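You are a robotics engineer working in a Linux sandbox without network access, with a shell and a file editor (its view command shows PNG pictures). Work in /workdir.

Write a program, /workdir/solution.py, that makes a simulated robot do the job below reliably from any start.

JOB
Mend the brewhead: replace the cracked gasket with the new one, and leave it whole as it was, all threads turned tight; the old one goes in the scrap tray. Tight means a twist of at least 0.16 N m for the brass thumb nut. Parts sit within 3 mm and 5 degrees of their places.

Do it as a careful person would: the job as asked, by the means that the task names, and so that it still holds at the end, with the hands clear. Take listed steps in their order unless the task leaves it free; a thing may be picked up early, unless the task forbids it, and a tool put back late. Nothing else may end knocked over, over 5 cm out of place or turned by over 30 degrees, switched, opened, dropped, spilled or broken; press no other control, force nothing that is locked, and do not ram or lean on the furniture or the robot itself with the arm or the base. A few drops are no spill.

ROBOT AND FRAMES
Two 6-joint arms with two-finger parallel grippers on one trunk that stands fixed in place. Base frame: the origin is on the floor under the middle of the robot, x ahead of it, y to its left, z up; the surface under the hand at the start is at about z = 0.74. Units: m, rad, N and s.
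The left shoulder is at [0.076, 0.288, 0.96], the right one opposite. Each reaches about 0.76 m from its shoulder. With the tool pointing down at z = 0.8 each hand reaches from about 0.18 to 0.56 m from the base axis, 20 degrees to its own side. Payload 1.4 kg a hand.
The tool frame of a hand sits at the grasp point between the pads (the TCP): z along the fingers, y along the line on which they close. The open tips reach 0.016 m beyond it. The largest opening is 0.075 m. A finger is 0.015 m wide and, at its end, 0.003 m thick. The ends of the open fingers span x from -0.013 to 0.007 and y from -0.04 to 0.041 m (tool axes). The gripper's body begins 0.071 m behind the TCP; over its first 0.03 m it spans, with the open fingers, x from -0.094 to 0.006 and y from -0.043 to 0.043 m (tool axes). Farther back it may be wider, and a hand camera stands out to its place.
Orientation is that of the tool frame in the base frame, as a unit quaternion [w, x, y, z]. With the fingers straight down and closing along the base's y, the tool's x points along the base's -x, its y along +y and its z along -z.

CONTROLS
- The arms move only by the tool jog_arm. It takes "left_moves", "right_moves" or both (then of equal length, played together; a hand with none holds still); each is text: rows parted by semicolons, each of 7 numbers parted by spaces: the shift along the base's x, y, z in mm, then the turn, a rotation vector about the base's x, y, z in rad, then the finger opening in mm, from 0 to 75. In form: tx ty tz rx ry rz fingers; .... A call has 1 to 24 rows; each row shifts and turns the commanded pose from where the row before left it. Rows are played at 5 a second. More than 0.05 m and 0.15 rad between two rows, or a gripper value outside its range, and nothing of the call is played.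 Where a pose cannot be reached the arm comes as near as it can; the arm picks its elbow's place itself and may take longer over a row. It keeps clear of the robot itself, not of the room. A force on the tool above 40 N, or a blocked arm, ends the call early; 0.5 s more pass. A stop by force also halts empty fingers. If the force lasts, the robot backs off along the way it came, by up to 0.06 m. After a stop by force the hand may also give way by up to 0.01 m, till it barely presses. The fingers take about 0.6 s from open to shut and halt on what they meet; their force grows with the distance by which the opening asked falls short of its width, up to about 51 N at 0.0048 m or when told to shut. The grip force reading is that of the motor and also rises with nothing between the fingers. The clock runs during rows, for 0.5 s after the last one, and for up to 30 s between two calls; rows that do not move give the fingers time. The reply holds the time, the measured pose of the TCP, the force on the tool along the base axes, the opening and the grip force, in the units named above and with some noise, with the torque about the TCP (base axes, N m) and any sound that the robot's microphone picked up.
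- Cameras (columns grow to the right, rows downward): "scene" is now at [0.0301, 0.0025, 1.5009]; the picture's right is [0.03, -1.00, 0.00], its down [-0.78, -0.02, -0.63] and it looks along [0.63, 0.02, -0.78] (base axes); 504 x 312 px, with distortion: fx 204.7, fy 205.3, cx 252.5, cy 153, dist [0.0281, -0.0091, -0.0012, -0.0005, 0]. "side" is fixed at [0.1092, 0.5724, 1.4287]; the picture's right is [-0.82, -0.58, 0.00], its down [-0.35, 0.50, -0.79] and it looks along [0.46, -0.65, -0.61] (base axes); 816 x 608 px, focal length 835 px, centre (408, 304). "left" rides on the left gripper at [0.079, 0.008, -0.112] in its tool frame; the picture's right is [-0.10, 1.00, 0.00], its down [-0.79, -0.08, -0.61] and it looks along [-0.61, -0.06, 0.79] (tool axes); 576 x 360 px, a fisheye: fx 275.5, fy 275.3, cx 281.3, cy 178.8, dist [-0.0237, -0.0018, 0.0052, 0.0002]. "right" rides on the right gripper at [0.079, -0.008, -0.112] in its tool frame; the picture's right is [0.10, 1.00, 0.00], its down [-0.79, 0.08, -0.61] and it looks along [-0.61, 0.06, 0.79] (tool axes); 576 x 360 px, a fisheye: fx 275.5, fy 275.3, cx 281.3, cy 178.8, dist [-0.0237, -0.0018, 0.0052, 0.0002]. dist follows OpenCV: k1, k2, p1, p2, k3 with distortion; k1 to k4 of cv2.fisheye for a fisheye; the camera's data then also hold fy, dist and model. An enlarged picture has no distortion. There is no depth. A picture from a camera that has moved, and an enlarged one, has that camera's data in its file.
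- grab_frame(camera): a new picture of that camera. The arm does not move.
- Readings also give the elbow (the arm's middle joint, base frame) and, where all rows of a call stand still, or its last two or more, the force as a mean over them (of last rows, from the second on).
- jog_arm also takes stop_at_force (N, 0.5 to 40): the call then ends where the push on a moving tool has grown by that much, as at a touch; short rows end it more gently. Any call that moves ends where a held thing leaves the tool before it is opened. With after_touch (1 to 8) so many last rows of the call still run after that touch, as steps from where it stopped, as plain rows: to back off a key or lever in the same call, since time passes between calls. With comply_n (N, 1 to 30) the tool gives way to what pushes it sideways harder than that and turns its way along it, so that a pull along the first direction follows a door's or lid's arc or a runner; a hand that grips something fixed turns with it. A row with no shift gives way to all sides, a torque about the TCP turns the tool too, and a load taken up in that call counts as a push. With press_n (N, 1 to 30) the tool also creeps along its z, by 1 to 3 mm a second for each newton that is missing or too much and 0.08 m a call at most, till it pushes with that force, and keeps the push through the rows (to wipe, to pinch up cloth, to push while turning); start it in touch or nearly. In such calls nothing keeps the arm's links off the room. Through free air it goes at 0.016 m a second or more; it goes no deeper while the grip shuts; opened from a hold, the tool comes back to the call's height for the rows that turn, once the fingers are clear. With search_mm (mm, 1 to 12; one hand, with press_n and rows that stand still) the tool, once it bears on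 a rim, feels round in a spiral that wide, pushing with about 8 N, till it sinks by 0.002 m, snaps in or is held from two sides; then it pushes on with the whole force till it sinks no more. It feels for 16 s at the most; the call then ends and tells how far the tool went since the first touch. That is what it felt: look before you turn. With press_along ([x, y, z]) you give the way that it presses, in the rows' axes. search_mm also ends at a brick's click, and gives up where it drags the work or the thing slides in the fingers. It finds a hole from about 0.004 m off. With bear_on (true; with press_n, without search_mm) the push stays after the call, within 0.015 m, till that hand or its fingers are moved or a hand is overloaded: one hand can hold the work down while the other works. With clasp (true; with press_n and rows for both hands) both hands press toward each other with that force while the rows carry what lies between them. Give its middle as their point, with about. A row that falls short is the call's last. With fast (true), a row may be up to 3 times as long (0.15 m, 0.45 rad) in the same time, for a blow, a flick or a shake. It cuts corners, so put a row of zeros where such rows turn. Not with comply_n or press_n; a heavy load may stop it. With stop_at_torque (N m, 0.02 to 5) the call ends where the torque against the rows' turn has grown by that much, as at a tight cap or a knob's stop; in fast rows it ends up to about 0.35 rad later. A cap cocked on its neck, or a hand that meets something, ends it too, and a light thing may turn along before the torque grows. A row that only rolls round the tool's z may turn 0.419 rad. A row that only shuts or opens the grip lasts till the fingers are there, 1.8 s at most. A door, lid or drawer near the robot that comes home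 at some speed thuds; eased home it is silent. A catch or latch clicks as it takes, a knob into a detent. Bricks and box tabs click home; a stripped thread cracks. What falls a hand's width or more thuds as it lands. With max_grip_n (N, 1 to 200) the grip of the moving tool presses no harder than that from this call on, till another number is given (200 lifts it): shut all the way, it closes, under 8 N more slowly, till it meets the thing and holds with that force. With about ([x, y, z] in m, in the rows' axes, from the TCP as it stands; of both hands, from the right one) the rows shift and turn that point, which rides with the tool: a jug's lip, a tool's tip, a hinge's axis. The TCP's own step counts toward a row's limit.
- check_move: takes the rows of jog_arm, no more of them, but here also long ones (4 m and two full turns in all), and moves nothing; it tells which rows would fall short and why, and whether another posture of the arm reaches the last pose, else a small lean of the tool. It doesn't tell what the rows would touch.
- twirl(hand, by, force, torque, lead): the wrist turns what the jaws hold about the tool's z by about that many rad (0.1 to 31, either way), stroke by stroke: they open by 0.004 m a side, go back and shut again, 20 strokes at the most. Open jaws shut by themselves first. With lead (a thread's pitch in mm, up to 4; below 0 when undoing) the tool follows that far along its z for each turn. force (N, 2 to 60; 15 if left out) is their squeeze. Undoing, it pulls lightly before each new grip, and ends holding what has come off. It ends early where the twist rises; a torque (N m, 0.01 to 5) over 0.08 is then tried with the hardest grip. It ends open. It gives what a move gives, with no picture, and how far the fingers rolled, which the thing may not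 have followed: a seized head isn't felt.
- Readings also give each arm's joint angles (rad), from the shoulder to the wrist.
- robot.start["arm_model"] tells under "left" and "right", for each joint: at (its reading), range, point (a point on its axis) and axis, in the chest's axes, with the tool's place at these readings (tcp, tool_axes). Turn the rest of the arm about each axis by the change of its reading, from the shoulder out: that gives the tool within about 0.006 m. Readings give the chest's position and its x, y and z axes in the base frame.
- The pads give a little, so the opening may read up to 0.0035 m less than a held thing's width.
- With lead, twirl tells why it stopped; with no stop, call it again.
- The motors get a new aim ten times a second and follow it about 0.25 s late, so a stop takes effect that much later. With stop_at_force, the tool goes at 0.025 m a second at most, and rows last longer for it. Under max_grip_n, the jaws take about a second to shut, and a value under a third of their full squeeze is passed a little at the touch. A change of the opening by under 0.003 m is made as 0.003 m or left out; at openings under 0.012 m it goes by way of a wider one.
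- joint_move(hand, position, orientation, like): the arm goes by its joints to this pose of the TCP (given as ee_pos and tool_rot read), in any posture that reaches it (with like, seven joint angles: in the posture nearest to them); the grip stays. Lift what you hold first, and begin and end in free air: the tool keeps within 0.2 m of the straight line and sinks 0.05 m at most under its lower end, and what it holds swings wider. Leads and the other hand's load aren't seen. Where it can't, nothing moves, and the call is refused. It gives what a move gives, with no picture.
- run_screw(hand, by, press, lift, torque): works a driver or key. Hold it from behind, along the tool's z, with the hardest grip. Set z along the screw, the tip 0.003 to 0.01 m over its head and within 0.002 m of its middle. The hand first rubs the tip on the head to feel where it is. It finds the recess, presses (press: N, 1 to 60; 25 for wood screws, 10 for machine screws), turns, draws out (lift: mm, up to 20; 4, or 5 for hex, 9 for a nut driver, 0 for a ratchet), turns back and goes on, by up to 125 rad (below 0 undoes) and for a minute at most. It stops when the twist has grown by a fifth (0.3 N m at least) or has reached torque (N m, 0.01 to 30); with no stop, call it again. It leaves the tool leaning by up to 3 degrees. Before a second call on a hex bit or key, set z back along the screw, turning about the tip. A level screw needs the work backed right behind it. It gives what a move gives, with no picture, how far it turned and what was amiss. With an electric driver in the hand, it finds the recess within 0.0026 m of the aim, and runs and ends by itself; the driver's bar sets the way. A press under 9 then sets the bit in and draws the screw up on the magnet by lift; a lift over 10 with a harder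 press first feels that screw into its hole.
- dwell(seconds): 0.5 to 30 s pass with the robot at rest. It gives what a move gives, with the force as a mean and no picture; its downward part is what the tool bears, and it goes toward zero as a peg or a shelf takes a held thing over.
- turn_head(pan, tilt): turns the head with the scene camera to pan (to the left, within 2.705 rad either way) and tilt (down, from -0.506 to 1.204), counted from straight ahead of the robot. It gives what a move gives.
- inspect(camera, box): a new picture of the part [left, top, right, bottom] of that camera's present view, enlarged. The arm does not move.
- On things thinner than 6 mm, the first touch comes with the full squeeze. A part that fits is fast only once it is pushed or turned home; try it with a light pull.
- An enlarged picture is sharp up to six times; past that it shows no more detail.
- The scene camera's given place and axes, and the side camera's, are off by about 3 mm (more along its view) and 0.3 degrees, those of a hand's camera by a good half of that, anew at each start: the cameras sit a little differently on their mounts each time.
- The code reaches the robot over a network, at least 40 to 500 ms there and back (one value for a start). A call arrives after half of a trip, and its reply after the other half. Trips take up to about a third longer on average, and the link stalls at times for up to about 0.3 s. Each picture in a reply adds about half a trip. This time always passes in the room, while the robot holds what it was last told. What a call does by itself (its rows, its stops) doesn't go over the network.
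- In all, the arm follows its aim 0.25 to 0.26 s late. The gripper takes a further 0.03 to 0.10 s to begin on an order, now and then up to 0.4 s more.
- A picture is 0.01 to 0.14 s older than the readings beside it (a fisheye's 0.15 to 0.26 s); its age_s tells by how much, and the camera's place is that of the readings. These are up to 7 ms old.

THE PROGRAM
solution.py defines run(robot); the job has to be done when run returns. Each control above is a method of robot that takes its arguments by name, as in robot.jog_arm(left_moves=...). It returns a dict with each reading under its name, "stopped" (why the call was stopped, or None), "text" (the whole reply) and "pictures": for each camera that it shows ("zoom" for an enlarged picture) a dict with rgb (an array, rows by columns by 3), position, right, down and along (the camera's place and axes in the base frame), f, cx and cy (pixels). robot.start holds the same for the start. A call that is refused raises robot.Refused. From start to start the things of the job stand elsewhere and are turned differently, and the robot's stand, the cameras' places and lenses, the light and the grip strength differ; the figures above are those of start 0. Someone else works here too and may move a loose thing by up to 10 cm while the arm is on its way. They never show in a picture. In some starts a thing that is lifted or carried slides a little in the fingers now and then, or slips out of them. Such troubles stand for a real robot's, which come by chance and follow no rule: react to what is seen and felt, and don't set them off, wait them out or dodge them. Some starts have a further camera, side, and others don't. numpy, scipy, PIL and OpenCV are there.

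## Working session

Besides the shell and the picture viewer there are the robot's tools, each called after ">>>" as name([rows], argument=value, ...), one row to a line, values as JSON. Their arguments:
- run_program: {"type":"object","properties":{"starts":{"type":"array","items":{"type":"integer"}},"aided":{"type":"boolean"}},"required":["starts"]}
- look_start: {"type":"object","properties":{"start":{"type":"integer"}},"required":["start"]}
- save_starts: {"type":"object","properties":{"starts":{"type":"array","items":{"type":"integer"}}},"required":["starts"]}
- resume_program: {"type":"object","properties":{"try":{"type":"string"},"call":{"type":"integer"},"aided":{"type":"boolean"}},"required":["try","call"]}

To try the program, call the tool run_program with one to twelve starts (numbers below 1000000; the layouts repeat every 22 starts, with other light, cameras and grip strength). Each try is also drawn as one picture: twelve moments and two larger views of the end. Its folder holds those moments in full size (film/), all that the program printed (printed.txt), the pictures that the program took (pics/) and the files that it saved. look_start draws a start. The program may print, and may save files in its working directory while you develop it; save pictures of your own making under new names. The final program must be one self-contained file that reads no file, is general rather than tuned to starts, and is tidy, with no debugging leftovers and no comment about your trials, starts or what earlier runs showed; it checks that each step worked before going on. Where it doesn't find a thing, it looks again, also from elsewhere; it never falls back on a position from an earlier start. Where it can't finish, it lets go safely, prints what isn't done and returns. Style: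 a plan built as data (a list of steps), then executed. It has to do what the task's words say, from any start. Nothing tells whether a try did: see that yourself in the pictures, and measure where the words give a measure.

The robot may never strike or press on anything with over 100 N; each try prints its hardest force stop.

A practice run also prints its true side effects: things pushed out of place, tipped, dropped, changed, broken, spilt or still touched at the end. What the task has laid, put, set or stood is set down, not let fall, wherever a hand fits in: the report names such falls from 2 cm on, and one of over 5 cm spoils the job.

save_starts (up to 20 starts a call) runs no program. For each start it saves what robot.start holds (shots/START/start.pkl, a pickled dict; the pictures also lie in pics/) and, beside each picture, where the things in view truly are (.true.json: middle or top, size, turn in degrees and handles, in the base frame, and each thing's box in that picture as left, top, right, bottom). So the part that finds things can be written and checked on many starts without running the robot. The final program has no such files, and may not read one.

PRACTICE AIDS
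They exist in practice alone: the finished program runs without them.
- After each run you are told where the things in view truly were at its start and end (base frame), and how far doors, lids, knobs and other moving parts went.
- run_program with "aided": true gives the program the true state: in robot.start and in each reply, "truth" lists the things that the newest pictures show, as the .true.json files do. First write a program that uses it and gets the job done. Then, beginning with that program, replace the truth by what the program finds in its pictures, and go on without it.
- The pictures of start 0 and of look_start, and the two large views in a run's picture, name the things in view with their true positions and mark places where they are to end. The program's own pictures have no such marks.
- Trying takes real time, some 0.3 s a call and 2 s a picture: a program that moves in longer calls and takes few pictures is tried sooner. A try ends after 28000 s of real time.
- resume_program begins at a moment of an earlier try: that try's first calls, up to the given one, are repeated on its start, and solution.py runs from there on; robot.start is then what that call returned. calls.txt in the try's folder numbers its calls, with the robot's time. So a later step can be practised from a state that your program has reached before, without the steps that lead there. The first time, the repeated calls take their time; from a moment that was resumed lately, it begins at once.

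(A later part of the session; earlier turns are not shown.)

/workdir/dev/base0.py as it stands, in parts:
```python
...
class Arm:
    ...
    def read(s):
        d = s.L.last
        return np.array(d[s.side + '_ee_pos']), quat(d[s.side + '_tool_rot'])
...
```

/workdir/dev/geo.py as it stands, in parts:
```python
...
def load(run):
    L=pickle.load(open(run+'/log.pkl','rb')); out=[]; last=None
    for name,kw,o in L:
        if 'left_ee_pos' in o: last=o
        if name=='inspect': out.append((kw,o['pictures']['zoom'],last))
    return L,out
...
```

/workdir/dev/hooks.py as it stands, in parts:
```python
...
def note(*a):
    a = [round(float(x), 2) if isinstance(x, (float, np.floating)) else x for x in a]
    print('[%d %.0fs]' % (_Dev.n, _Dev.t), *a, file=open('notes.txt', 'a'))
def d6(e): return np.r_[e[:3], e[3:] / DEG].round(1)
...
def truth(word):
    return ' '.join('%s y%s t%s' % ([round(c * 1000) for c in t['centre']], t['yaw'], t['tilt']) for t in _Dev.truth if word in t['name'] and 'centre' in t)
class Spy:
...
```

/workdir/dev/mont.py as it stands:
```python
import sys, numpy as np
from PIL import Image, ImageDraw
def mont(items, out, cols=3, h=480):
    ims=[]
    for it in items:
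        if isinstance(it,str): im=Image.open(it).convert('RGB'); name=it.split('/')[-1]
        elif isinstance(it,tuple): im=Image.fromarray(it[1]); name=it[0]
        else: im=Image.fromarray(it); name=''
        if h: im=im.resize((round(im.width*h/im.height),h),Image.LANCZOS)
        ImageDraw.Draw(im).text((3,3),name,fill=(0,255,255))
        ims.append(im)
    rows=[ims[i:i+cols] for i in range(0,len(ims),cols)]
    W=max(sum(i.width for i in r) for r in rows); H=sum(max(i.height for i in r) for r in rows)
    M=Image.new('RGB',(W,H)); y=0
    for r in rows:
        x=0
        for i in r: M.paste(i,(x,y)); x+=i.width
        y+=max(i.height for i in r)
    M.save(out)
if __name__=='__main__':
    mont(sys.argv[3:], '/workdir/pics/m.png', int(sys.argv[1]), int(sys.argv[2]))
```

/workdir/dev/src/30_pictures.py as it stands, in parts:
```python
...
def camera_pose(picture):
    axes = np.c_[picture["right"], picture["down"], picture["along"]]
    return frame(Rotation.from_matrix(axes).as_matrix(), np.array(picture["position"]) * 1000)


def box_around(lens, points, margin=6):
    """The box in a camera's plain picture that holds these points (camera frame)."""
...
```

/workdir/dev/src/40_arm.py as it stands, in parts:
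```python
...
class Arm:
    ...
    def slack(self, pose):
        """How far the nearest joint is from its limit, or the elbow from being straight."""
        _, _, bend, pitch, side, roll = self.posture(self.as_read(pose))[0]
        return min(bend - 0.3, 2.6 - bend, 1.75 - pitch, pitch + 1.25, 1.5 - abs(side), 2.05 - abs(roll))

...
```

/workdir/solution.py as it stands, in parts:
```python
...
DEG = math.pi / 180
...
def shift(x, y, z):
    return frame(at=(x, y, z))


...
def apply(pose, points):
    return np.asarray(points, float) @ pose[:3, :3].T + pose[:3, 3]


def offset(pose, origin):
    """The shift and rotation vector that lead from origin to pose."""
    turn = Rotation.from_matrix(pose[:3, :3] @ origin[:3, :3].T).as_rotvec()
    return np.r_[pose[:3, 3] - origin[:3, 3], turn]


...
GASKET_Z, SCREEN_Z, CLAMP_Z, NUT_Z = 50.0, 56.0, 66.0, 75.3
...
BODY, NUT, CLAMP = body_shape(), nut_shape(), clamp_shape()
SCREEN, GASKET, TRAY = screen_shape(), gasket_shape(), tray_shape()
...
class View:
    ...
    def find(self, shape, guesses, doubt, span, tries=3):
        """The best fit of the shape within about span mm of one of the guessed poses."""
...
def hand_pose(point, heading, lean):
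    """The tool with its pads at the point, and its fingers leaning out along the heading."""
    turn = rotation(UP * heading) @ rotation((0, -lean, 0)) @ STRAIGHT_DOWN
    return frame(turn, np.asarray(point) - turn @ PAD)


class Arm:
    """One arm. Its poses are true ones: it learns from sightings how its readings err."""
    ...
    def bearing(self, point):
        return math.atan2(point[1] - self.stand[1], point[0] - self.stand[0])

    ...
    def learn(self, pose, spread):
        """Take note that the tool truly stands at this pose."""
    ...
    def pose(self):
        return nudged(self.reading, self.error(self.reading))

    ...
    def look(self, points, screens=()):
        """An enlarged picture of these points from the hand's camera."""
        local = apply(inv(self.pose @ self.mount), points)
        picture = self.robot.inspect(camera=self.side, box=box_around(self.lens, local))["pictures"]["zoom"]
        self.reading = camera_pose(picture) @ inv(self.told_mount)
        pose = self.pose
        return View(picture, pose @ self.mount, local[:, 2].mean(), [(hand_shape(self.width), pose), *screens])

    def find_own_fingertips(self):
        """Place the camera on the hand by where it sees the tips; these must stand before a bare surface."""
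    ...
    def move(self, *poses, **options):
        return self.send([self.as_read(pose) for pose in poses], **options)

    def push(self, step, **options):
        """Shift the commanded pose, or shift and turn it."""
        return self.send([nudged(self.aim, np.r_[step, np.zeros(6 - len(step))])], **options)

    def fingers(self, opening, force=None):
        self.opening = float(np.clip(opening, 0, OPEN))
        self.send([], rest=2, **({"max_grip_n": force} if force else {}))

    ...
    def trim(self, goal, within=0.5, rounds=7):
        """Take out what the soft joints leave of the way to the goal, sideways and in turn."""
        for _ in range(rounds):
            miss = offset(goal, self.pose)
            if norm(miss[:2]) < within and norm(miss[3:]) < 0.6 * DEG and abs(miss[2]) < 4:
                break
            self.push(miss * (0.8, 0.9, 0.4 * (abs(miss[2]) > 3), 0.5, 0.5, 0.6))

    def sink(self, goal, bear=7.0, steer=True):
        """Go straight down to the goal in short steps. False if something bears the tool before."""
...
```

View /workdir/start0/pics/000_side.png

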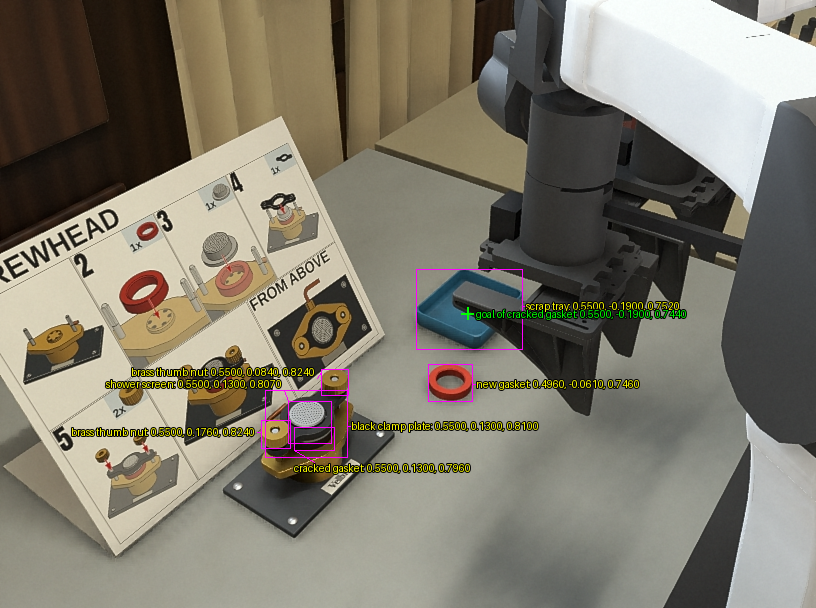

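```bash
cd /workdir && ls runs/005_start1 | head -80 && tail -60 runs/005_start1/notes.txt | cut -c1-260 && cat shots/0/pics/000_scene.true.json 2>/dev/null | head -c 4000; ls shots/0 shots/0/pics
```

```text
calls.pkl
calls.txt
f0005_001_BODY.jpg
f0005_001_BODY.pkl
f0007_002_BODY.jpg
f0007_002_BODY.pkl
f0009_003_BODY.jpg
f0009_003_BODY.pkl
f0012_004_BODY.jpg
f0012_004_BODY.pkl
f0014_005_BODY.jpg
f0014_005_BODY.pkl
f0016_006_BODY.jpg
f0016_006_BODY.pkl
f0026_007_BODY.jpg
f0026_007_BODY.pkl
f0027_008_NUT.jpg
f0027_008_NUT.pkl
f0029_009_NUT.jpg
f0029_009_NUT.pkl
f0059_010_NUT.jpg
f0059_010_NUT.pkl
f0066_011_NUT.jpg
f0066_011_NUT.pkl
f0073_012_NUT.jpg
f0073_012_NUT.pkl
f0080_013_NUT.jpg
f0080_013_NUT.pkl
f0087_014_NUT.jpg
f0087_014_NUT.pkl
f0094_015_NUT.jpg
f0094_015_NUT.pkl
f0101_016_NUT.jpg
f0101_016_NUT.pkl
f0108_017_NUT.jpg
f0108_017_NUT.pkl
f0115_018_NUT.jpg
f0115_018_NUT.pkl
f0122_019_NUT.jpg
f0122_019_NUT.pkl
f0129_020_NUT.jpg
f0129_020_NUT.pkl
f0136_021_NUT.jpg
f0136_021_NUT.pkl
f0143_022_NUT.jpg
f0143_022_NUT.pkl
f0150_023_NUT.jpg
f0150_023_NUT.pkl
f0153_024_BODY.jpg
f0153_024_BODY.pkl
f0154_025_NUT.jpg
f0154_025_NUT.pkl
film
film.png
notes.txt
pics
printed.txt
solution.py
[54 54s]   turn 96 [-1.7 -0.3 -1.8 -0.5  0.6 -0.5] [-4.3, 3.1, -0.8] [-0.05, -0.03, -0.06] [550, 176, 824] y-90.0 t0 [550, 84, 824] y0.0 t0
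[55 55s]   turn 100 [-1.7 -0.7 -1.2 -0.7  0.5 -0.6] [4.2, -1.3, -1.7] [-0.02, -0.01, -0.07] [550, 176, 824] y-90.0 t0 [550, 84, 824] y4.0 t0
[55 55s] stroke 0 [-1.8 -0.8 -1.2 -0.8  0.5 -0.5] [4.2, -1.3, -1.7] [-0.02, -0.01, -0.07] [550, 176, 824] y-90.0 t0 [550, 84, 824] y4.0 t0
[56 56s] pull 0.1 [-6.8, 4.9, -5.7] [550, 176, 824] y-90.0 t0 [550, 84, 824] y4.0 t0
[59 58s]    find f0059_010_NUT score 0.91 moved [-0.5  0.   0.7 -0.   0.3  0. ] sd [0.69 0.31 0.41] 0.0s
[61 64s] closed 26.8 15.8 [-0.3  0.1  0.1  0.1 -0.   0.1]
[62 67s] stroke 1 [-1.1  0.7 -0.1 -0.6  0.3 -0.5] [-5.4, 4.2, -3.5] [0.07, -0.03, -0.06] [550, 176, 824] y-90.0 t0 [550, 84, 825] y101.0 t0
[63 68s] pull 1.18 [3.8, -1.4, -3.3] [550, 176, 824] y-90.0 t0 [550, 84, 825] y101.0 t0
[66 70s]    find f0066_011_NUT score 0.88 moved [-0.3 -0.1  0.2 -0.   0.3 -0. ] sd [0.71 0.31 0.43] 0.0s
[68 76s] closed 27.2 17.2 [ 0.2 -0.4  2.6 -0.1 -0.2  0.2]
[69 79s] stroke 2 [ 0.2  0.5  3.  -0.4 -0.1 -0.6] [4.2, -1.3, 0.5] [0.06, 0.05, -0.09] [550, 176, 824] y-90.0 t0 [550, 84, 825] y-161.0 t0
[70 80s] pull 0.23 [-2.9, 2.1, -5.1] [550, 176, 824] y-90.0 t0 [550, 84, 825] y-161.0 t0
[73 82s]    find f0073_012_NUT score 0.87 moved [-0.2  0.   0.  -0.   0.3  0. ] sd [0.71 0.32 0.44] 0.0s
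[75 88s] closed 27.4 16.5 [-0.2  0.3  0.1  0.  -0.3  0. ]
[76 91s] stroke 3 [-0.8  0.2 -0.2 -0.4  0.2 -0.6] [-5.1, 2.2, -1.2] [0.09, 0.01, -0.08] [550, 176, 824] y-90.0 t0 [550, 84, 825] y-62.0 t0
[77 92s] pull 0.92 [-5.1, 4.2, -5.7] [550, 176, 824] y-90.0 t0 [550, 84, 825] y-61.0 t0
[80 94s]    find f0080_013_NUT score 0.85 moved [-0.2 -0.   0.4 -0.   0.3 -0. ] sd [0.69 0.31 0.42] 0.0s
[82 100s] closed 26.8 16.6 [-0.1  0.1  1.8  0.3 -0.2 -0.1]
[83 103s] stroke 4 [-0.9 -0.5  2.3 -0.3 -0.  -0.5] [4.8, -2.2, -0.5] [0.02, 0.11, -0.07] [550, 176, 824] y-90.0 t0 [550, 84, 826] y39.0 t0
[84 105s] pull 0.46 [-0.8, 2.6, -2.4] [550, 176, 824] y-90.0 t0 [550, 84, 826] y40.0 t0
[87 107s]    find f0087_014_NUT score 0.89 moved [-0.3  0.2  0.9  0.   0.4  0. ] sd [0.73 0.3  0.42] 0.0s
[89 112s] closed 25.6 16.3 [-0.   0.1  0.2 -0.2 -0.2  0. ]
[90 116s] stroke 5 [ 0.5  1.6  0.  -0.4  0.1 -0.2] [3.0, -1.4, -1.4] [0.07, -0.06, -0.1] [550, 176, 824] y-90.0 t0 [550, 84, 826] y139.0 t0
[91 117s] pull 0.52 [-5.2, 2.9, -6.5] [550, 176, 824] y-90.0 t0 [550, 84, 826] y139.0 t0
[94 119s]    find f0094_015_NUT score 0.87 moved [-0.2  0.2  0.1 -0.1  0.3 -0. ] sd [0.71 0.32 0.43] 0.0s
[96 125s] closed 26.8 16.0 [-0.  -0.  -0.1 -0.1 -0.3  0.1]
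[97 128s] stroke 6 [-0.9 -0.3 -0.6 -0.3  0.2 -0.5] [-8.0, 5.0, -1.1] [-0.11, -0.03, -0.06] [550, 176, 824] y-90.0 t0 [550, 84, 826] y-123.0 t0
[98 129s] pull 1.4 [-1.3, 1.2, -4.5] [550, 176, 824] y-90.0 t0 [550, 84, 826] y-123.0 t0
[101 131s]    find f0101_016_NUT score 0.90 moved [ 0.1  0.3  0.4 -0.   0.3  0. ] sd [0.7  0.3  0.41] 0.0s
[103 137s] closed 27.2 15.8 [-0.1  0.1  1.4  0.2 -0.3  0.1]
[104 140s] stroke 7 [-0.   1.4  1.1 -0.3 -0.  -0.3] [-7.7, 5.2, -1.8] [0.14, 0.05, -0.07] [550, 176, 824] y-90.0 t0 [550, 84, 827] y-24.0 t0
[105 141s] pull 0.87 [-3.7, 2.6, -5.2] [550, 176, 824] y-90.0 t0 [550, 84, 827] y-24.0 t0
[108 143s]    find f0108_017_NUT score 0.81 moved [ 0.2  0.6  0.2 -0.1  0.3 -0. ] sd [0.74 0.33 0.45] 0.0s
[110 149s] closed 27.2 16.3 [-0.3  0.2  2.4 -0.   0.   0.1]
[111 152s] stroke 8 [-1.2 -0.1  2.2 -0.2  0.2 -0.5] [-6.8, 4.1, -0.5] [-0.11, -0.01, -0.11] [550, 176, 824] y-90.0 t0 [550, 84, 827] y76.0 t0
[112 153s] pull 1.12 [-5.7, 4.4, -5.5] [550, 176, 824] y-90.0 t0 [550, 84, 827] y76.0 t0
[115 155s]    find f0115_018_NUT score 0.85 moved [-0.2  0.2  0.2 -0.1  0.3 -0. ] sd [0.7  0.31 0.43] 0.0s
[117 161s] closed 26.4 15.7 [-0.5  0.1 -0.4  0.1 -0.2  0.2]
[118 164s] stroke 9 [-1.1 -0.1 -0.7 -0.6  0.3 -0.8] [-3.2, 2.0, -0.9] [0.08, 0.11, -0.07] [550, 176, 824] y-90.0 t0 [550, 84, 827] y176.0 t0
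[119 166s] pull 0.9 [-1.6, 2.9, -6.2] [550, 176, 824] y-90.0 t0 [550, 84, 827] y176.0 t0
[122 168s]    find f0122_019_NUT score 0.88 moved [-0.5 -0.2  0.8  0.   0.3 -0. ] sd [0.67 0.29 0.4 ] 0.0s
[124 174s] closed 25.8 16.4 [ 0.  -0.1  1.3 -0.2 -0.2  0.2]
[125 177s] stroke 10 [-1.1 -0.1  1.  -0.3  0.1 -0.6] [-7.5, 5.2, -2.3] [-0.03, -0.1, -0.08] [550, 176, 824] y-90.0 t0 [550, 84, 828] y-86.0 t0
[126 178s] pull 1.0 [-2.6, 3.1, -2.9] [550, 176, 824] y-90.0 t0 [550, 84, 828] y-86.0 t0
[129 180s]    find f0129_020_NUT score 0.84 moved [-0.3  0.2  0.2 -0.1  0.3  0. ] sd [0.7  0.31 0.43] 0.0s
[131 186s] closed 26.8 16.1 [ 0.2 -0.3  2.3  0.  -0.3  0.2]
[132 189s] stroke 11 [ 0.   0.5  3.  -0.3  0.1 -0.4] [3.5, -2.1, 0.7] [-0.04, -0.05, -0.03] [550, 176, 824] y-90.0 t0 [550, 84, 828] y11.0 t0
[133 190s] pull 0.41 [-2.0, 2.3, -4.3] [550, 176, 824] y-90.0 t0 [550, 84, 828] y11.0 t0
[136 192s]    find f0136_021_NUT score 0.89 moved [-0.2  0.3  0.3 -0.1  0.4  0. ] sd [0.69 0.3  0.43] 0.0s
[138 198s] closed 27.2 15.6 [ 0.  -0.6  0.5 -0.  -0.4 -0. ]
[139 202s] stroke 12 [-0.3  0.7  0.3 -0.5 -0.1 -0.8] [2.6, -0.4, -1.5] [0.13, 0.06, -0.08] [550, 176, 824] y-90.0 t0 [550, 84, 828] y109.0 t0
[140 202s] pull 0.45 [-5.4, 3.4, -3.9] [550, 176, 824] y-90.0 t0 [550, 84, 828] y110.0 t0
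[143 204s]    find f0143_022_NUT score 0.88 moved [-0.3 -0.2  0.6 -0.1  0.4  0. ] sd [0.71 0.3  0.41] 0.0s
[145 210s] closed 27.4 16.6 [-0.7  0.5  1.  -0.1 -0.2  0.1]
[146 213s] stroke 13 [-1.6 -0.6  0.5 -0.3  0.3 -0.6] [-8.0, 5.6, -0.9] [0.01, -0.01, -0.08] [550, 176, 824] y-90.0 t0 [550, 84, 829] y-151.0 t0
[147 214s] pull 1.03 [-4.2, 3.9, -5.9] [550, 176, 824] y-90.0 t0 [550, 84, 829] y-151.0 t0
[150 216s]    find f0150_023_NUT score 0.89 moved [-0.2  0.4  0.2 -0.1  0.3  0. ] sd [0.68 0.3  0.41] 0.0s
[152 222s] lifted 23.14 [550, 176, 824] y-90.0 t0 [550, 84, 829] y-151.0 t0
[153 222s]    find f0153_024_BODY score 0.66 moved [ 0.2 -0.2  0.1 -0.  -0.  -0.1] sd [0.09 0.28 0.38] 0.1s
[154 222s]    find f0154_025_NUT score 0.15 moved [-3.9  0.8 -3.7  0.1 -0.2 -0. ] sd [0.78 1.63 1.12] 0.0s
{"time_s": 0.0, "things": [{"name": "new gasket", "centre": [0.496, -0.061, 0.746], "size": [0.052, 0.052, 0.012], "yaw": -95.0, "tilt": 0, "foot_top_z": [0.74, 0.752], "box": [265, 176, 278, 185]}, {"name": "shower screen", "centre": [0.55, 0.13, 0.807], "size": [0.052, 0.052, 0.022], "yaw": -90.0, "tilt": 0, "foot_top_z": [0.796, 0.818]}, {"name": "black clamp plate", "centre": [0.55, 0.13, 0.81], "size": [0.116, 0.056, 0.009], "yaw": -90.0, "tilt": 0, "foot_top_z": [0.806, 0.815]}, {"name": "brass thumb nut", "centre": [0.55, 0.176, 0.824], "size": [0.028, 0.028, 0.017], "yaw": -90.0, "tilt": 0, "foot_top_z": [0.815, 0.832]}, {"name": "brass thumb nut", "centre": [0.55, 0.084, 0.824], "size": [0.028, 0.028, 0.017], "yaw": -90.0, "tilt": 0, "foot_top_z": [0.815, 0.832], "box": [234, 155, 241, 162]}, {"name": "cracked gasket", "centre": [0.55, 0.13, 0.796], "size": [0.052, 0.052, 0.012], "yaw": -90.0, "tilt": 0, "foot_top_z": [0.79, 0.802]}, {"name": "scrap tray", "top": [0.55, -0.19,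 0.744], "size": [0.112, 0.092], "yaw": -90.0}, {"name": "scrap tray", "centre": [0.55, -0.19, 0.752], "size": [0.12, 0.1, 0.025], "yaw": -90.0, "tilt": 0, "foot_top_z": [0.74, 0.765]}]}shots/0:
pics
start.pkl

shots/0/pics:
000_left.json
000_left.png
000_left.true.json
000_right.json
000_right.png
000_right.true.json
000_scene.json
000_scene.png
000_scene.true.json
000_side.json
000_side.png
000_side.true.json
```

View /workdir/runs/005_start1/film.png

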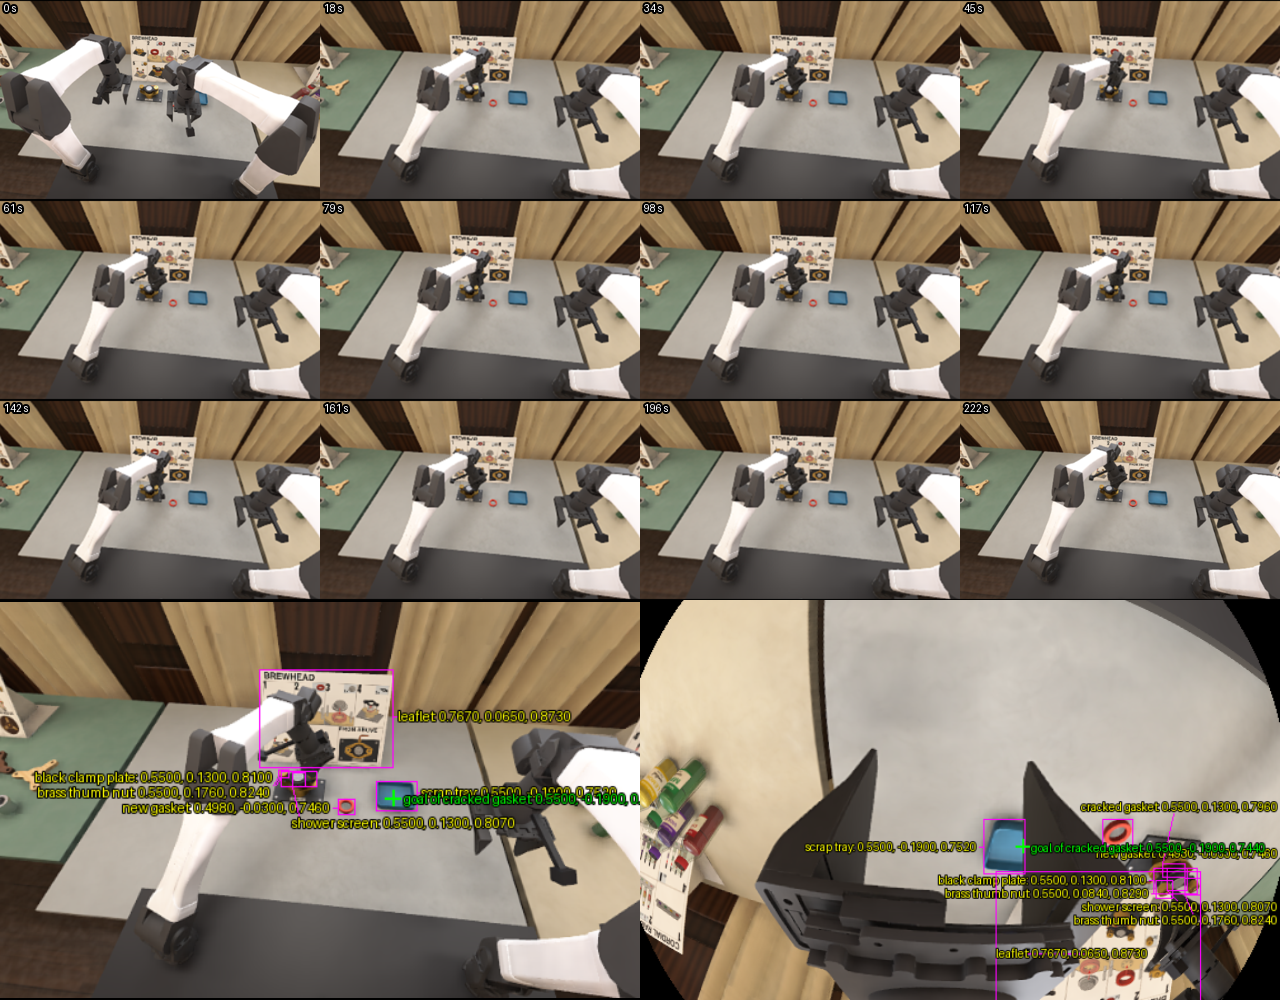

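```bash
cd /workdir && rm -f dev/views.pkl && cat > dev/exp2.py <<'EOF'


def run(robot):
    robot = Spy(robot)
    A, B = Arm(robot, 'left'), Arm(robot, 'right')
    B.move(hand_pose((280, -330, 960), 0, 0))
    A.move(hand_pose((330, 380, 900), 0, 0), rest=2)
    note('tips', A.find_own_fingertips(), A.mount[:3, 3])
    H = shift(550, 130, 740)
    nuts = [H @ shift(0, y, NUT_Z) for y in (46, -46)]
    def screens(): return [(GASKET, H @ shift(0, 0, 50)), (SCREEN, H @ shift(0, 0, 56)), (CLAMP, H @ shift(0, 0, 66))] + [(NUT, n) for n in nuts]
    def sight():
        first = len(A.sightings) < 2
        v = A.look(apply(H, BODY.corners * 1.1), screens())
        m = v.find(BODY, [H], np.r_[[15] * 3, [4 * DEG] * 3] if first else np.r_[[3] * 3, [.5 * DEG] * 3], 30 if first else 8)
        if m.score > 0.5:
            p = H @ inv(m.pose) @ A.pose
            A.learn(p, np.zeros((6, 6)))
    for p, h in (((490, 150, 880), -19), ((520, 180, 870), -60), ((520, 100, 870), 25)):
        A.move(hand_pose(p, h * DEG, 22 * DEG), rest=2); sight()
    def seenut(i):
        v = A.look(apply(nuts[i], NUT.corners * 1.8 - [0, 0, 5]), screens()[:3])
        m = v.find(NUT, [nuts[i]], np.r_[3, 3, 3, .02, .02, .001], 6)
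        return m.pose
    for i in (1, 0):
        c = nuts[i][:3, 3] + [0, 0, 11.5]; mid = A.bearing(c); lean = 25 * DEG
        h0, h1 = mid - 50 * DEG, mid + 50 * DEG
        A.fingers(46)
        A.move(hand_pose(c + [0, 0, 45], h1, lean))
        for h in (h1, mid, h0):
            A.move(hand_pose(c + [0, 0, 25], h, lean), rest=2); sight()
        A.trim(hand_pose(c + [0, 0, 25], h0, lean))
        note('sink', A.sink(hand_pose(c, h0, lean)), d6(offset(A.pose, hand_pose(c, h0, lean)))); sight(); seenut(i)
        for k in range(60):
            A.fingers(0, 40 if k == 0 else 25)
            hs = np.linspace(h0, h1, 14)[1:]
            c[2] += 1.25 * 100 / 360; nuts[i][2, 3] = c[2] - 11.5
            A.move(*[hand_pose(c, h, lean) for h in hs])
            z0 = A.pose[2, 3]
            A.push((0, 0, 11), rest=1); rise = A.pose[2, 3] - z0
            note('stroke', k, 'w', A.width, 'rise', rise, A.reply['left_force'], truth('nut'))
            if rise > 3: break
            A.push((0, 0, -11))
            A.fingers(46)
            if k % 4 == 3:
                n = seenut(i); nuts[i][2, 3] = n[2, 3]; c = nuts[i][:3, 3] + [0, 0, 11.5]
            A.move(*[hand_pose(c, h, lean) for h in np.linspace(h1, h0, 14)[1:]])
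        A.push((0, 0, 25), rest=2, pace=5); note('lifted', A.pose[2, 3] - z0, A.width, truth('nut'))
        nuts[i][2, 3] += A.pose[2, 3] - z0
        sight(); held = inv(A.pose) @ seenut(i)
        spot = np.array([(440, 300), (420, 220)][i] + (740 + 11.5,))
        h = A.bearing(spot)
        A.move(hand_pose(spot + [0, 0, 130], h, lean), hand_pose(spot + [0, 0, 25], h, lean), rest=2)
        nuts[i] = A.pose @ held; sight()
        note('sink', A.sink(hand_pose(spot - [0, 0, 3], h, lean)), A.pose[:3, 3], truth('nut'))
        A.fingers(46); nuts[i] = A.pose @ held; seenut(i); note(truth('nut'))
        A.move(hand_pose(spot + [0, 0, 130], h, lean))
    _pk.dump((A.sightings, A.weights, A.mount, A.aim, nuts), open('state.pkl', 'wb'))
EOF
cat dev/src/[1-4]*.py dev/hooks.py dev/exp2.py > solution.py
```

```text
(no output)
```

>>> run_program(starts=[1], aided=true)

```text
start 1: the program ran to its end; ended at 582 s after 346 calls; force stops 0; side effects: none; picture: runs/006_start1/film.png
truly, at the start (base frame, m): new gasket middle [0.498, -0.03, 0.746], turned -80.0 degrees; shower screen middle [0.55, 0.13, 0.807], turned -90.0 degrees; black clamp plate middle [0.55, 0.13, 0.81], turned -90.0 degrees; brass thumb nut middle [0.55, 0.176, 0.824], turned -90.0 degrees; brass thumb nut middle [0.55, 0.084, 0.824], turned -90.0 degrees; cracked gasket middle [0.55, 0.13, 0.796], turned -90.0 degrees; scrap tray top [0.55, -0.19, 0.744], turned -90.0 degrees; scrap tray middle [0.55, -0.19, 0.752], turned -90.0 degrees
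truly, at the end (base frame, m): new gasket middle [0.498, -0.03, 0.746], turned -80.0 degrees; shower screen middle [0.55, 0.13, 0.807], turned -90.0 degrees; black clamp plate middle [0.549, 0.13, 0.81], turned -90.0 degrees; brass thumb nut middle [0.441, 0.301, 0.748], turned -111.0 degrees; brass thumb nut middle [0.425, 0.22, 0.748], turned -124.0 degrees; cracked gasket middle [0.55, 0.13, 0.796], turned -90.0 degrees; scrap tray top [0.55, -0.19, 0.744], turned -90.0 degrees; scrap tray middle [0.55, -0.19, 0.752], turned -90.0 degrees; leaflet middle [0.767, 0.065, 0.873], turned -89.0 degrees
```

```bash
cd /workdir && grep -v "find f.*BODY" runs/006_start1/notes.txt | cut -c1-170
```

```text
[3 5s] tips True [  78.43    8.75 -111.97]
[26 31s] sink True [-0.  -0.1 -0.4 -0.   0.   0.1]
[28 31s]    find f0028_008_NUT score 0.92 moved [-0.2 -0.5 -0.1  0.1  0.  -0. ] sd [0.21 0.7  0.4 ] 0.0s
[31 38s] stroke 0 w 25.5 rise 1.14 [-2.6, 2.4, -4.4] [550, 176, 824] y-90.0 t0 [550, 84, 824] y4.0 t0
[37 49s] stroke 1 w 26.4 rise 1.02 [-5.1, 3.2, -6.2] [550, 176, 824] y-90.0 t0 [550, 84, 825] y102.0 t0
[43 61s] stroke 2 w 27.0 rise 1.73 [3.3, -1.5, -3.5] [550, 176, 824] y-90.0 t0 [550, 84, 825] y-159.0 t0
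[49 73s] stroke 3 w 27.2 rise 0.78 [-8.3, 6.0, -4.4] [550, 176, 824] y-90.0 t0 [550, 84, 825] y-59.0 t0
[52 75s]    find f0052_009_NUT score 0.89 moved [-0.3  0.1  0.3 -0.1  0.3  0. ] sd [0.69 0.3  0.4 ] 0.0s
[56 85s] stroke 4 w 26.2 rise 1.39 [-2.3, 2.6, -4.9] [550, 176, 824] y-90.0 t0 [550, 84, 826] y42.0 t0
[62 96s] stroke 5 w 25.6 rise 0.68 [-5.6, 3.9, -6.2] [550, 176, 824] y-90.0 t0 [550, 84, 826] y139.0 t0
[68 108s] stroke 6 w 26.4 rise 1.13 [-0.5, 1.6, -2.0] [550, 176, 824] y-90.0 t0 [550, 84, 826] y-123.0 t0
[74 120s] stroke 7 w 27.2 rise 1.07 [-3.2, 3.2, -6.3] [550, 176, 824] y-90.0 t0 [550, 84, 827] y-24.0 t0
[77 122s]    find f0077_010_NUT score 0.84 moved [-0.5 -0.2 -0.1 -0.1  0.3  0. ] sd [0.73 0.32 0.44] 0.0s
[81 132s] stroke 8 w 27.0 rise 1.01 [-6.8, 3.8, -6.1] [550, 176, 824] y-90.0 t0 [550, 84, 827] y76.0 t0
[87 143s] stroke 9 w 26.0 rise 1.1 [-2.5, 2.2, -4.2] [550, 176, 824] y-90.0 t0 [550, 84, 827] y178.0 t0
[93 155s] stroke 10 w 25.5 rise 0.22 [-5.0, 3.1, -4.2] [550, 176, 824] y-90.0 t0 [550, 84, 828] y-86.0 t0
[99 166s] stroke 11 w 26.4 rise 1.32 [-4.9, 3.6, -6.0] [550, 176, 824] y-90.0 t0 [550, 84, 828] y12.0 t0
[102 168s]    find f0102_011_NUT score 0.88 moved [-0.4  0.   0.1  0.   0.3 -0. ] sd [0.68 0.3  0.41] 0.0s
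[106 178s] stroke 12 w 27.0 rise 0.63 [-5.1, 4.8, -5.5] [550, 176, 824] y-90.0 t0 [550, 84, 828] y110.0 t0
[112 190s] stroke 13 w 27.2 rise 1.02 [-3.1, 2.7, -4.4] [550, 176, 824] y-90.0 t0 [550, 84, 829] y-149.0 t0
[118 201s] stroke 14 w 26.0 rise 0.35 [-4.4, 3.8, -4.7] [550, 176, 824] y-90.0 t0 [550, 84, 829] y-48.0 t0
[124 212s] stroke 15 w 25.6 rise 0.74 [-6.7, 5.4, -4.0] [550, 176, 824] y-90.0 t0 [550, 84, 829] y50.0 t0
[127 214s]    find f0127_012_NUT score 0.89 moved [-0.4  0.  -0.  -0.1  0.3 -0. ] sd [0.7  0.31 0.41] 0.0s
[131 224s] stroke 16 w 26.6 rise 0.85 [-2.9, 2.2, -4.9] [550, 176, 824] y-90.0 t0 [550, 84, 830] y148.0 t0
[137 235s] stroke 17 w 27.2 rise 0.81 [-6.3, 4.4, -5.1] [550, 176, 824] y-90.0 t0 [550, 84, 830] y-112.0 t0
[143 247s] stroke 18 w 27.0 rise 1.62 [3.2, -1.0, -4.3] [550, 176, 824] y-90.0 t0 [550, 84, 831] y-11.0 t0
[149 259s] stroke 19 w 25.6 rise 0.6 [-6.2, 4.6, -3.3] [550, 176, 824] y-90.0 t0 [550, 84, 831] y91.0 t0
[152 261s]    find f0152_013_NUT score 0.88 moved [-0.   0.2 -0.1 -0.2  0.3  0. ] sd [0.69 0.3  0.4 ] 0.0s
[156 270s] stroke 20 w 25.5 rise 1.28 [-7.4, 4.5, -4.9] [550, 176, 824] y-90.0 t0 [550, 84, 831] y-175.0 t0
[162 282s] stroke 21 w 26.4 rise 7.72 [-3.8, 1.4, -0.5] [550, 176, 824] y-90.0 t0 [549, 85, 839] y-77.0 t0
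[163 284s] lifted 32.46 26.4 [550, 176, 824] y-90.0 t0 [549, 85, 863] y-77.0 t0
[165 284s]    find f0165_015_NUT score 0.71 moved [-0.7  1.  -1.3  0.1  0.3  0. ] sd [0.95 0.47 0.6 ] 0.0s
[174 294s] sink False [419.93 219.56 759.94] [550, 176, 824] y-90.0 t0 [425, 220, 748] y-124.0 t0
[176 295s]    find f0176_017_NUT score 0.85 moved [-0.5  0.1  3.   0.2  1.2  0. ] sd [0.66 0.31 0.38] 0.0s
[176 295s] [550, 176, 824] y-90.0 t0 [425, 220, 748] y-124.0 t0
[190 311s] sink True [-0.2 -0.   0.4 -0.  -0.5  0.1]
[192 311s]    find f0192_022_NUT score 0.92 moved [-0.3  0.1  0.3  0.2  0.2  0. ] sd [0.29 0.63 0.39] 0.0s
[195 318s] stroke 0 w 25.5 rise 1.51 [0.4, -0.7, -5.5] [550, 176, 824] y11.0 t0 [425, 220, 748] y-124.0 t0
[201 330s] stroke 1 w 25.6 rise 0.79 [-7.2, 4.4, -4.4] [550, 176, 825] y104.0 t0 [425, 220, 748] y-124.0 t0
[207 341s] stroke 2 w 26.4 rise 1.4 [-0.5, 1.1, -5.3] [550, 176, 825] y-158.0 t0 [425, 220, 748] y-124.0 t0
[213 352s] stroke 3 w 27.2 rise 1.01 [-3.0, 2.1, -5.6] [550, 176, 825] y-58.0 t0 [425, 220, 748] y-124.0 t0
[216 354s]    find f0216_023_NUT score 0.90 moved [-0.1 -0.   0.2 -0.1  0.3  0. ] sd [0.66 0.43 0.41] 0.0s
[220 364s] stroke 4 w 27.0 rise 1.14 [-3.7, 3.0, -5.3] [550, 176, 826] y42.0 t0 [425, 220, 748] y-124.0 t0
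[226 376s] stroke 5 w 25.6 rise 1.77 [5.1, -1.4, -4.7] [550, 176, 826] y146.0 t0 [425, 220, 748] y-124.0 t0
[232 387s] stroke 6 w 25.5 rise 1.21 [-3.9, 1.6, -6.6] [550, 176, 826] y-121.0 t0 [425, 220, 748] y-124.0 t0
[238 399s] stroke 7 w 26.4 rise 0.89 [-4.2, 1.7, -5.4] [550, 176, 827] y-23.0 t0 [425, 220, 748] y-124.0 t0
[241 401s]    find f0241_024_NUT score 0.93 moved [-0.3 -0.  -0.1 -0.1  0.2  0. ] sd [0.61 0.39 0.4 ] 0.0s
[245 411s] stroke 8 w 27.2 rise 1.33 [-6.7, 4.0, -8.3] [550, 176, 827] y76.0 t0 [425, 220, 748] y-124.0 t0
[251 423s] stroke 9 w 27.0 rise 0.87 [-1.6, 1.5, -5.4] [550, 176, 827] y177.0 t0 [425, 220, 748] y-124.0 t0
[257 434s] stroke 10 w 25.6 rise 0.8 [-1.9, 1.5, -5.7] [550, 176, 828] y-80.0 t0 [425, 220, 748] y-124.0 t0
[263 446s] stroke 11 w 25.6 rise 0.96 [-3.0, 2.0, -5.8] [550, 176, 828] y14.0 t0 [425, 220, 748] y-124.0 t0
[266 448s]    find f0266_025_NUT score 0.89 moved [-0.2  0.3 -0.4 -0.1  0.3  0. ] sd [0.64 0.42 0.42] 0.0s
[270 458s] stroke 12 w 26.4 rise 1.05 [-0.6, 1.6, -5.4] [550, 176, 828] y112.0 t0 [425, 220, 748] y-124.0 t0
[276 469s] stroke 13 w 27.2 rise 1.11 [-2.9, 3.1, -6.7] [550, 176, 829] y-149.0 t0 [425, 220, 748] y-124.0 t0
[282 481s] stroke 14 w 27.2 rise 0.83 [-6.1, 3.5, -4.1] [550, 176, 829] y-49.0 t0 [425, 220, 748] y-124.0 t0
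[288 492s] stroke 15 w 26.2 rise 0.81 [-5.5, 2.7, -4.0] [550, 176, 829] y52.0 t0 [425, 220, 748] y-124.0 t0
[291 494s]    find f0291_026_NUT score 0.90 moved [ 0.   0.6  0.6 -0.2  0.2 -0. ] sd [0.61 0.39 0.38] 0.0s
[295 504s] stroke 16 w 25.6 rise 0.56 [-1.2, 0.6, -5.4] [550, 176, 830] y149.0 t0 [425, 220, 748] y-124.0 t0
[301 516s] stroke 17 w 26.4 rise 0.67 [-7.3, 4.1, -3.3] [550, 176, 830] y-113.0 t0 [425, 220, 748] y-124.0 t0
[307 527s] stroke 18 w 27.2 rise 1.17 [-5.0, 3.3, -4.8] [550, 176, 831] y-13.0 t0 [425, 220, 748] y-124.0 t0
[313 539s] stroke 19 w 27.0 rise 1.02 [-3.4, 2.6, -6.1] [550, 176, 831] y87.0 t0 [425, 220, 748] y-124.0 t0
[316 541s]    find f0316_027_NUT score 0.89 moved [-0.3 -0.3 -0.6 -0.2  0.3  0. ] sd [0.6  0.38 0.39] 0.0s
[320 551s] stroke 20 w 25.6 rise 1.2 [-6.8, 3.0, -3.8] [550, 176, 831] y-168.0 t0 [425, 220, 748] y-124.0 t0
[326 563s] stroke 21 w 25.6 rise 7.16 [0.0, 0.6, -0.6] [549, 177, 838] y-76.0 t1 [425, 220, 748] y-124.0 t0
[327 565s] lifted 27.67 25.6 [547, 177, 858] y-76.0 t1 [425, 220, 748] y-124.0 t0
[329 565s]    find f0329_029_NUT score 0.79 moved [-2.   1.4 -0.8  0.1  0.7 -0. ] sd [0.95 0.63 0.64] 0.0s
[343 578s] sink True [435.72 300.88 757.17] [441, 301, 749] y-111.0 t1 [425, 220, 748] y-124.0 t0
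[345 580s]    find f0345_031_NUT score 0.85 moved [-1.7  0.3  0.9  0.3  1.3 -0. ] sd [0.6  0.41 0.38] 0.0s
[345 580s] [441, 301, 748] y-111.0 t0 [425, 220, 748] y-124.0 t0
```

```bash
cd /workdir && cat > dev/exp3.py <<'EOF'


def run(robot):
    import base64
    robot = Spy(robot)
    A = Arm.__new__(Arm)
    A.__dict__.update(_pk.loads(base64.b64decode(ARM0)))
    A.robot = robot
    A.sightings, A.weights, A.mount, A.aim, nuts = _pk.loads(base64.b64decode(STATE))
    A.note(robot.start); A.opening = 46
    H = shift(550, 130, 740)
    def screens(): return [(GASKET, H @ shift(0, 0, 50)), (SCREEN, H @ shift(0, 0, 56)), (CLAMP, H @ shift(0, 0, 66))] + [(NUT, n) for n in nuts]
    def sight():
        v = A.look(apply(H, BODY.corners * 1.1), screens())
        m = v.find(BODY, [H], np.r_[[3] * 3, [.5 * DEG] * 3], 8)
        if m.score > 0.5:
            p = H @ inv(m.pose) @ A.pose
            A.learn(p, np.zeros((6, 6)))
    def see(shape, pose):
        v = A.look(apply(pose, shape.corners * 1.2), [])
        return v.find(shape, [pose], np.r_[2, 2, 1, .01, .01, .01], 3).pose
    A.fingers(75)
    for p, h, l in (((550, 130, 880), -19, 25), ((550, 130, 860), -60, 30), ((550, 130, 850), -90, 45), ((560, 130, 850), 25, 30), ((600, 115, 870), -19, 35)):
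        g = hand_pose(p, h * DEG, l * DEG)
        A.move(g, rest=2); note(p, h, l, 'slack', A.slack(g), d6(offset(A.pose, g))); sight(); see(CLAMP, H @ shift(0, 0, 66))
    A.move(hand_pose((330, 380, 900), 0, 0))
    robot.turn_head(pan=0, tilt=1.0)
    pic = robot.grab_frame(camera='scene')['pictures']['scene']
    local = apply(inv(camera_pose(pic)), apply(H, BODY.corners))
    robot.inspect(camera='scene', box=box_around(pic, local))
EOF
cat > dev/mkarm0.py <<'EOF'
import pickle, base64, sys
exec(open('/workdir/dev/src/10_geometry.py').read()+open('/workdir/dev/src/20_shapes.py').read()+open('/workdir/dev/src/30_pictures.py').read()+open('/workdir/dev/src/40_arm.py').read())
class R: start=pickle.load(open('/workdir/shots/1/start.pkl','rb'))
A=Arm(R,'left'); d=dict(A.__dict__); d.pop('robot'); d.pop('reply'); d['lens']=dict(d['lens']); d['lens']['rgb']=np.zeros((360,576,0),np.uint8)
print('ARM0=%r'%base64.b64encode(pickle.dumps(d)).decode())
print('STATE=%r'%base64.b64encode(open('/workdir/runs/006_start1/state.pkl','rb').read()).decode())
EOF
python3 dev/mkarm0.py > dev/state1.py; cat dev/src/[1-4]*.py dev/hooks.py dev/state1.py dev/exp3.py > solution.py; tail -3 runs/006_start1/calls.txt | cut -c1-200
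```

```text
344 579.6 s jog_arm
345 579.8 s inspect
346 581.7 s jog_arm
```

>>> resume_program(try="006_start1", call=346, aided=true)

```text
start 1: the program ran to its end; ended at 604 s after 20 calls; force stops 0; side effects: none; picture: runs/007_start1/film.png
truly, at the start (base frame, m): new gasket middle [0.498, -0.03, 0.746], turned -80.0 degrees; shower screen middle [0.55, 0.13, 0.807], turned -90.0 degrees; black clamp plate middle [0.55, 0.13, 0.81], turned -90.0 degrees; brass thumb nut middle [0.55, 0.176, 0.824], turned -90.0 degrees; brass thumb nut middle [0.55, 0.084, 0.824], turned -90.0 degrees; cracked gasket middle [0.55, 0.13, 0.796], turned -90.0 degrees; scrap tray top [0.55, -0.19, 0.744], turned -90.0 degrees; scrap tray middle [0.55, -0.19, 0.752], turned -90.0 degrees
truly, at the end (base frame, m): new gasket middle [0.498, -0.03, 0.746], turned -80.0 degrees; shower screen middle [0.55, 0.13, 0.807], turned -90.0 degrees; black clamp plate middle [0.549, 0.13, 0.81], turned -90.0 degrees; brass thumb nut middle [0.441, 0.301, 0.748], turned -111.0 degrees; brass thumb nut middle [0.425, 0.22, 0.748], turned -124.0 degrees; cracked gasket middle [0.55, 0.13, 0.796], turned -90.0 degrees; scrap tray top [0.55, -0.19, 0.744], turned -90.0 degrees; scrap tray middle [0.55, -0.19, 0.752], turned -90.0 degrees
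```

```bash
cd /workdir && cat runs/007_start1/notes.txt | cut -c1-200; ls runs/007_start1/pics; python3 dev/mont.py 3 520 $(ls runs/007_start1/pics/*zoom.png | sed -n '2p;4p;6p;8p;10p;11p')
```

```text
[2 586s] (550, 130, 880) -19 25 slack 0.71 [ 0.7  2.1 -0.5 -0.3 -0.3  0.5]
[3 586s]    find f0003_001_BODY score 0.94 moved [-0.7 -2.3 -0.3 -0.  -0.  -0.2] sd [0.08 0.07 0.18] 0.1s
[4 586s]    find f0004_002_CLAMP score 0.85 moved [-1.5 -1.4 -0.3  0.1  0.4  0. ] sd [0.43 0.28 0.54] 0.1s
[5 588s] (550, 130, 860) -60 30 slack 0.77 [ 0.8  0.6 -1.7  0.2 -0.3  0.3]
[6 588s]    find f0006_003_BODY score 0.86 moved [ 0.2 -0.3  0.  -0.1 -0.  -0.1] sd [0.05 0.14 0.16] 0.1s
[7 588s]    find f0007_004_CLAMP score 0.87 moved [-1.  -0.1 -0.   0.2  0.2  0. ] sd [0.2  0.41 0.37] 0.1s
[8 591s] (550, 130, 850) -90 45 slack 0.59 [ 1.3  0.2 -0.7  0.2 -0.4  0.4]
[9 591s]    find f0009_005_BODY score 0.86 moved [ 0.2 -0.1  0.4  0.  -0.1  0.1] sd [0.06 0.16 0.12] 0.1s
[10 591s]    find f0010_006_CLAMP score 0.88 moved [-1.1 -0.   0.2  0.2 -0.  -0. ] sd [0.12 0.51 0.26] 0.0s
[11 595s] (560, 130, 850) 25 30 slack 0.68 [ 1.   2.4  0.  -0.1 -0.2 -0.1]
[12 595s]    find f0012_007_BODY score 0.91 moved [-0.6 -0.7 -0.1 -0.1 -0.   0. ] sd [0.08 0.07 0.14] 0.1s
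[13 595s]    find f0013_008_CLAMP score 0.84 moved [-1.  -0.  -0.4 -0.1  0.1 -0. ] sd [0.48 0.29 0.48] 0.1s
[14 598s] (600, 115, 870) -19 35 slack 0.7 [-0.2  1.5 -1.2  0.  -0.2  0.1]
[15 598s]    find f0015_009_BODY score 0.80 moved [ 0.8  0.6  0.1 -0.1 -0.1  0. ] sd [0.08 0.07 0.16] 0.1s
[16 598s]    find f0016_010_CLAMP score 0.84 moved [-0.8  0.   0.   0.3  0.3  0. ] sd [0.27 0.24 0.42] 0.1s
397_zoom.json
397_zoom.png
398_zoom.json
398_zoom.png
400_zoom.json
400_zoom.png
401_zoom.json
401_zoom.png
403_zoom.json
403_zoom.png
404_zoom.json
404_zoom.png
407_zoom.json
407_zoom.png
408_zoom.json
408_zoom.png
410_zoom.json
410_zoom.png
411_zoom.json
411_zoom.png
414_scene.json
414_scene.png
415_zoom.json
415_zoom.png
```

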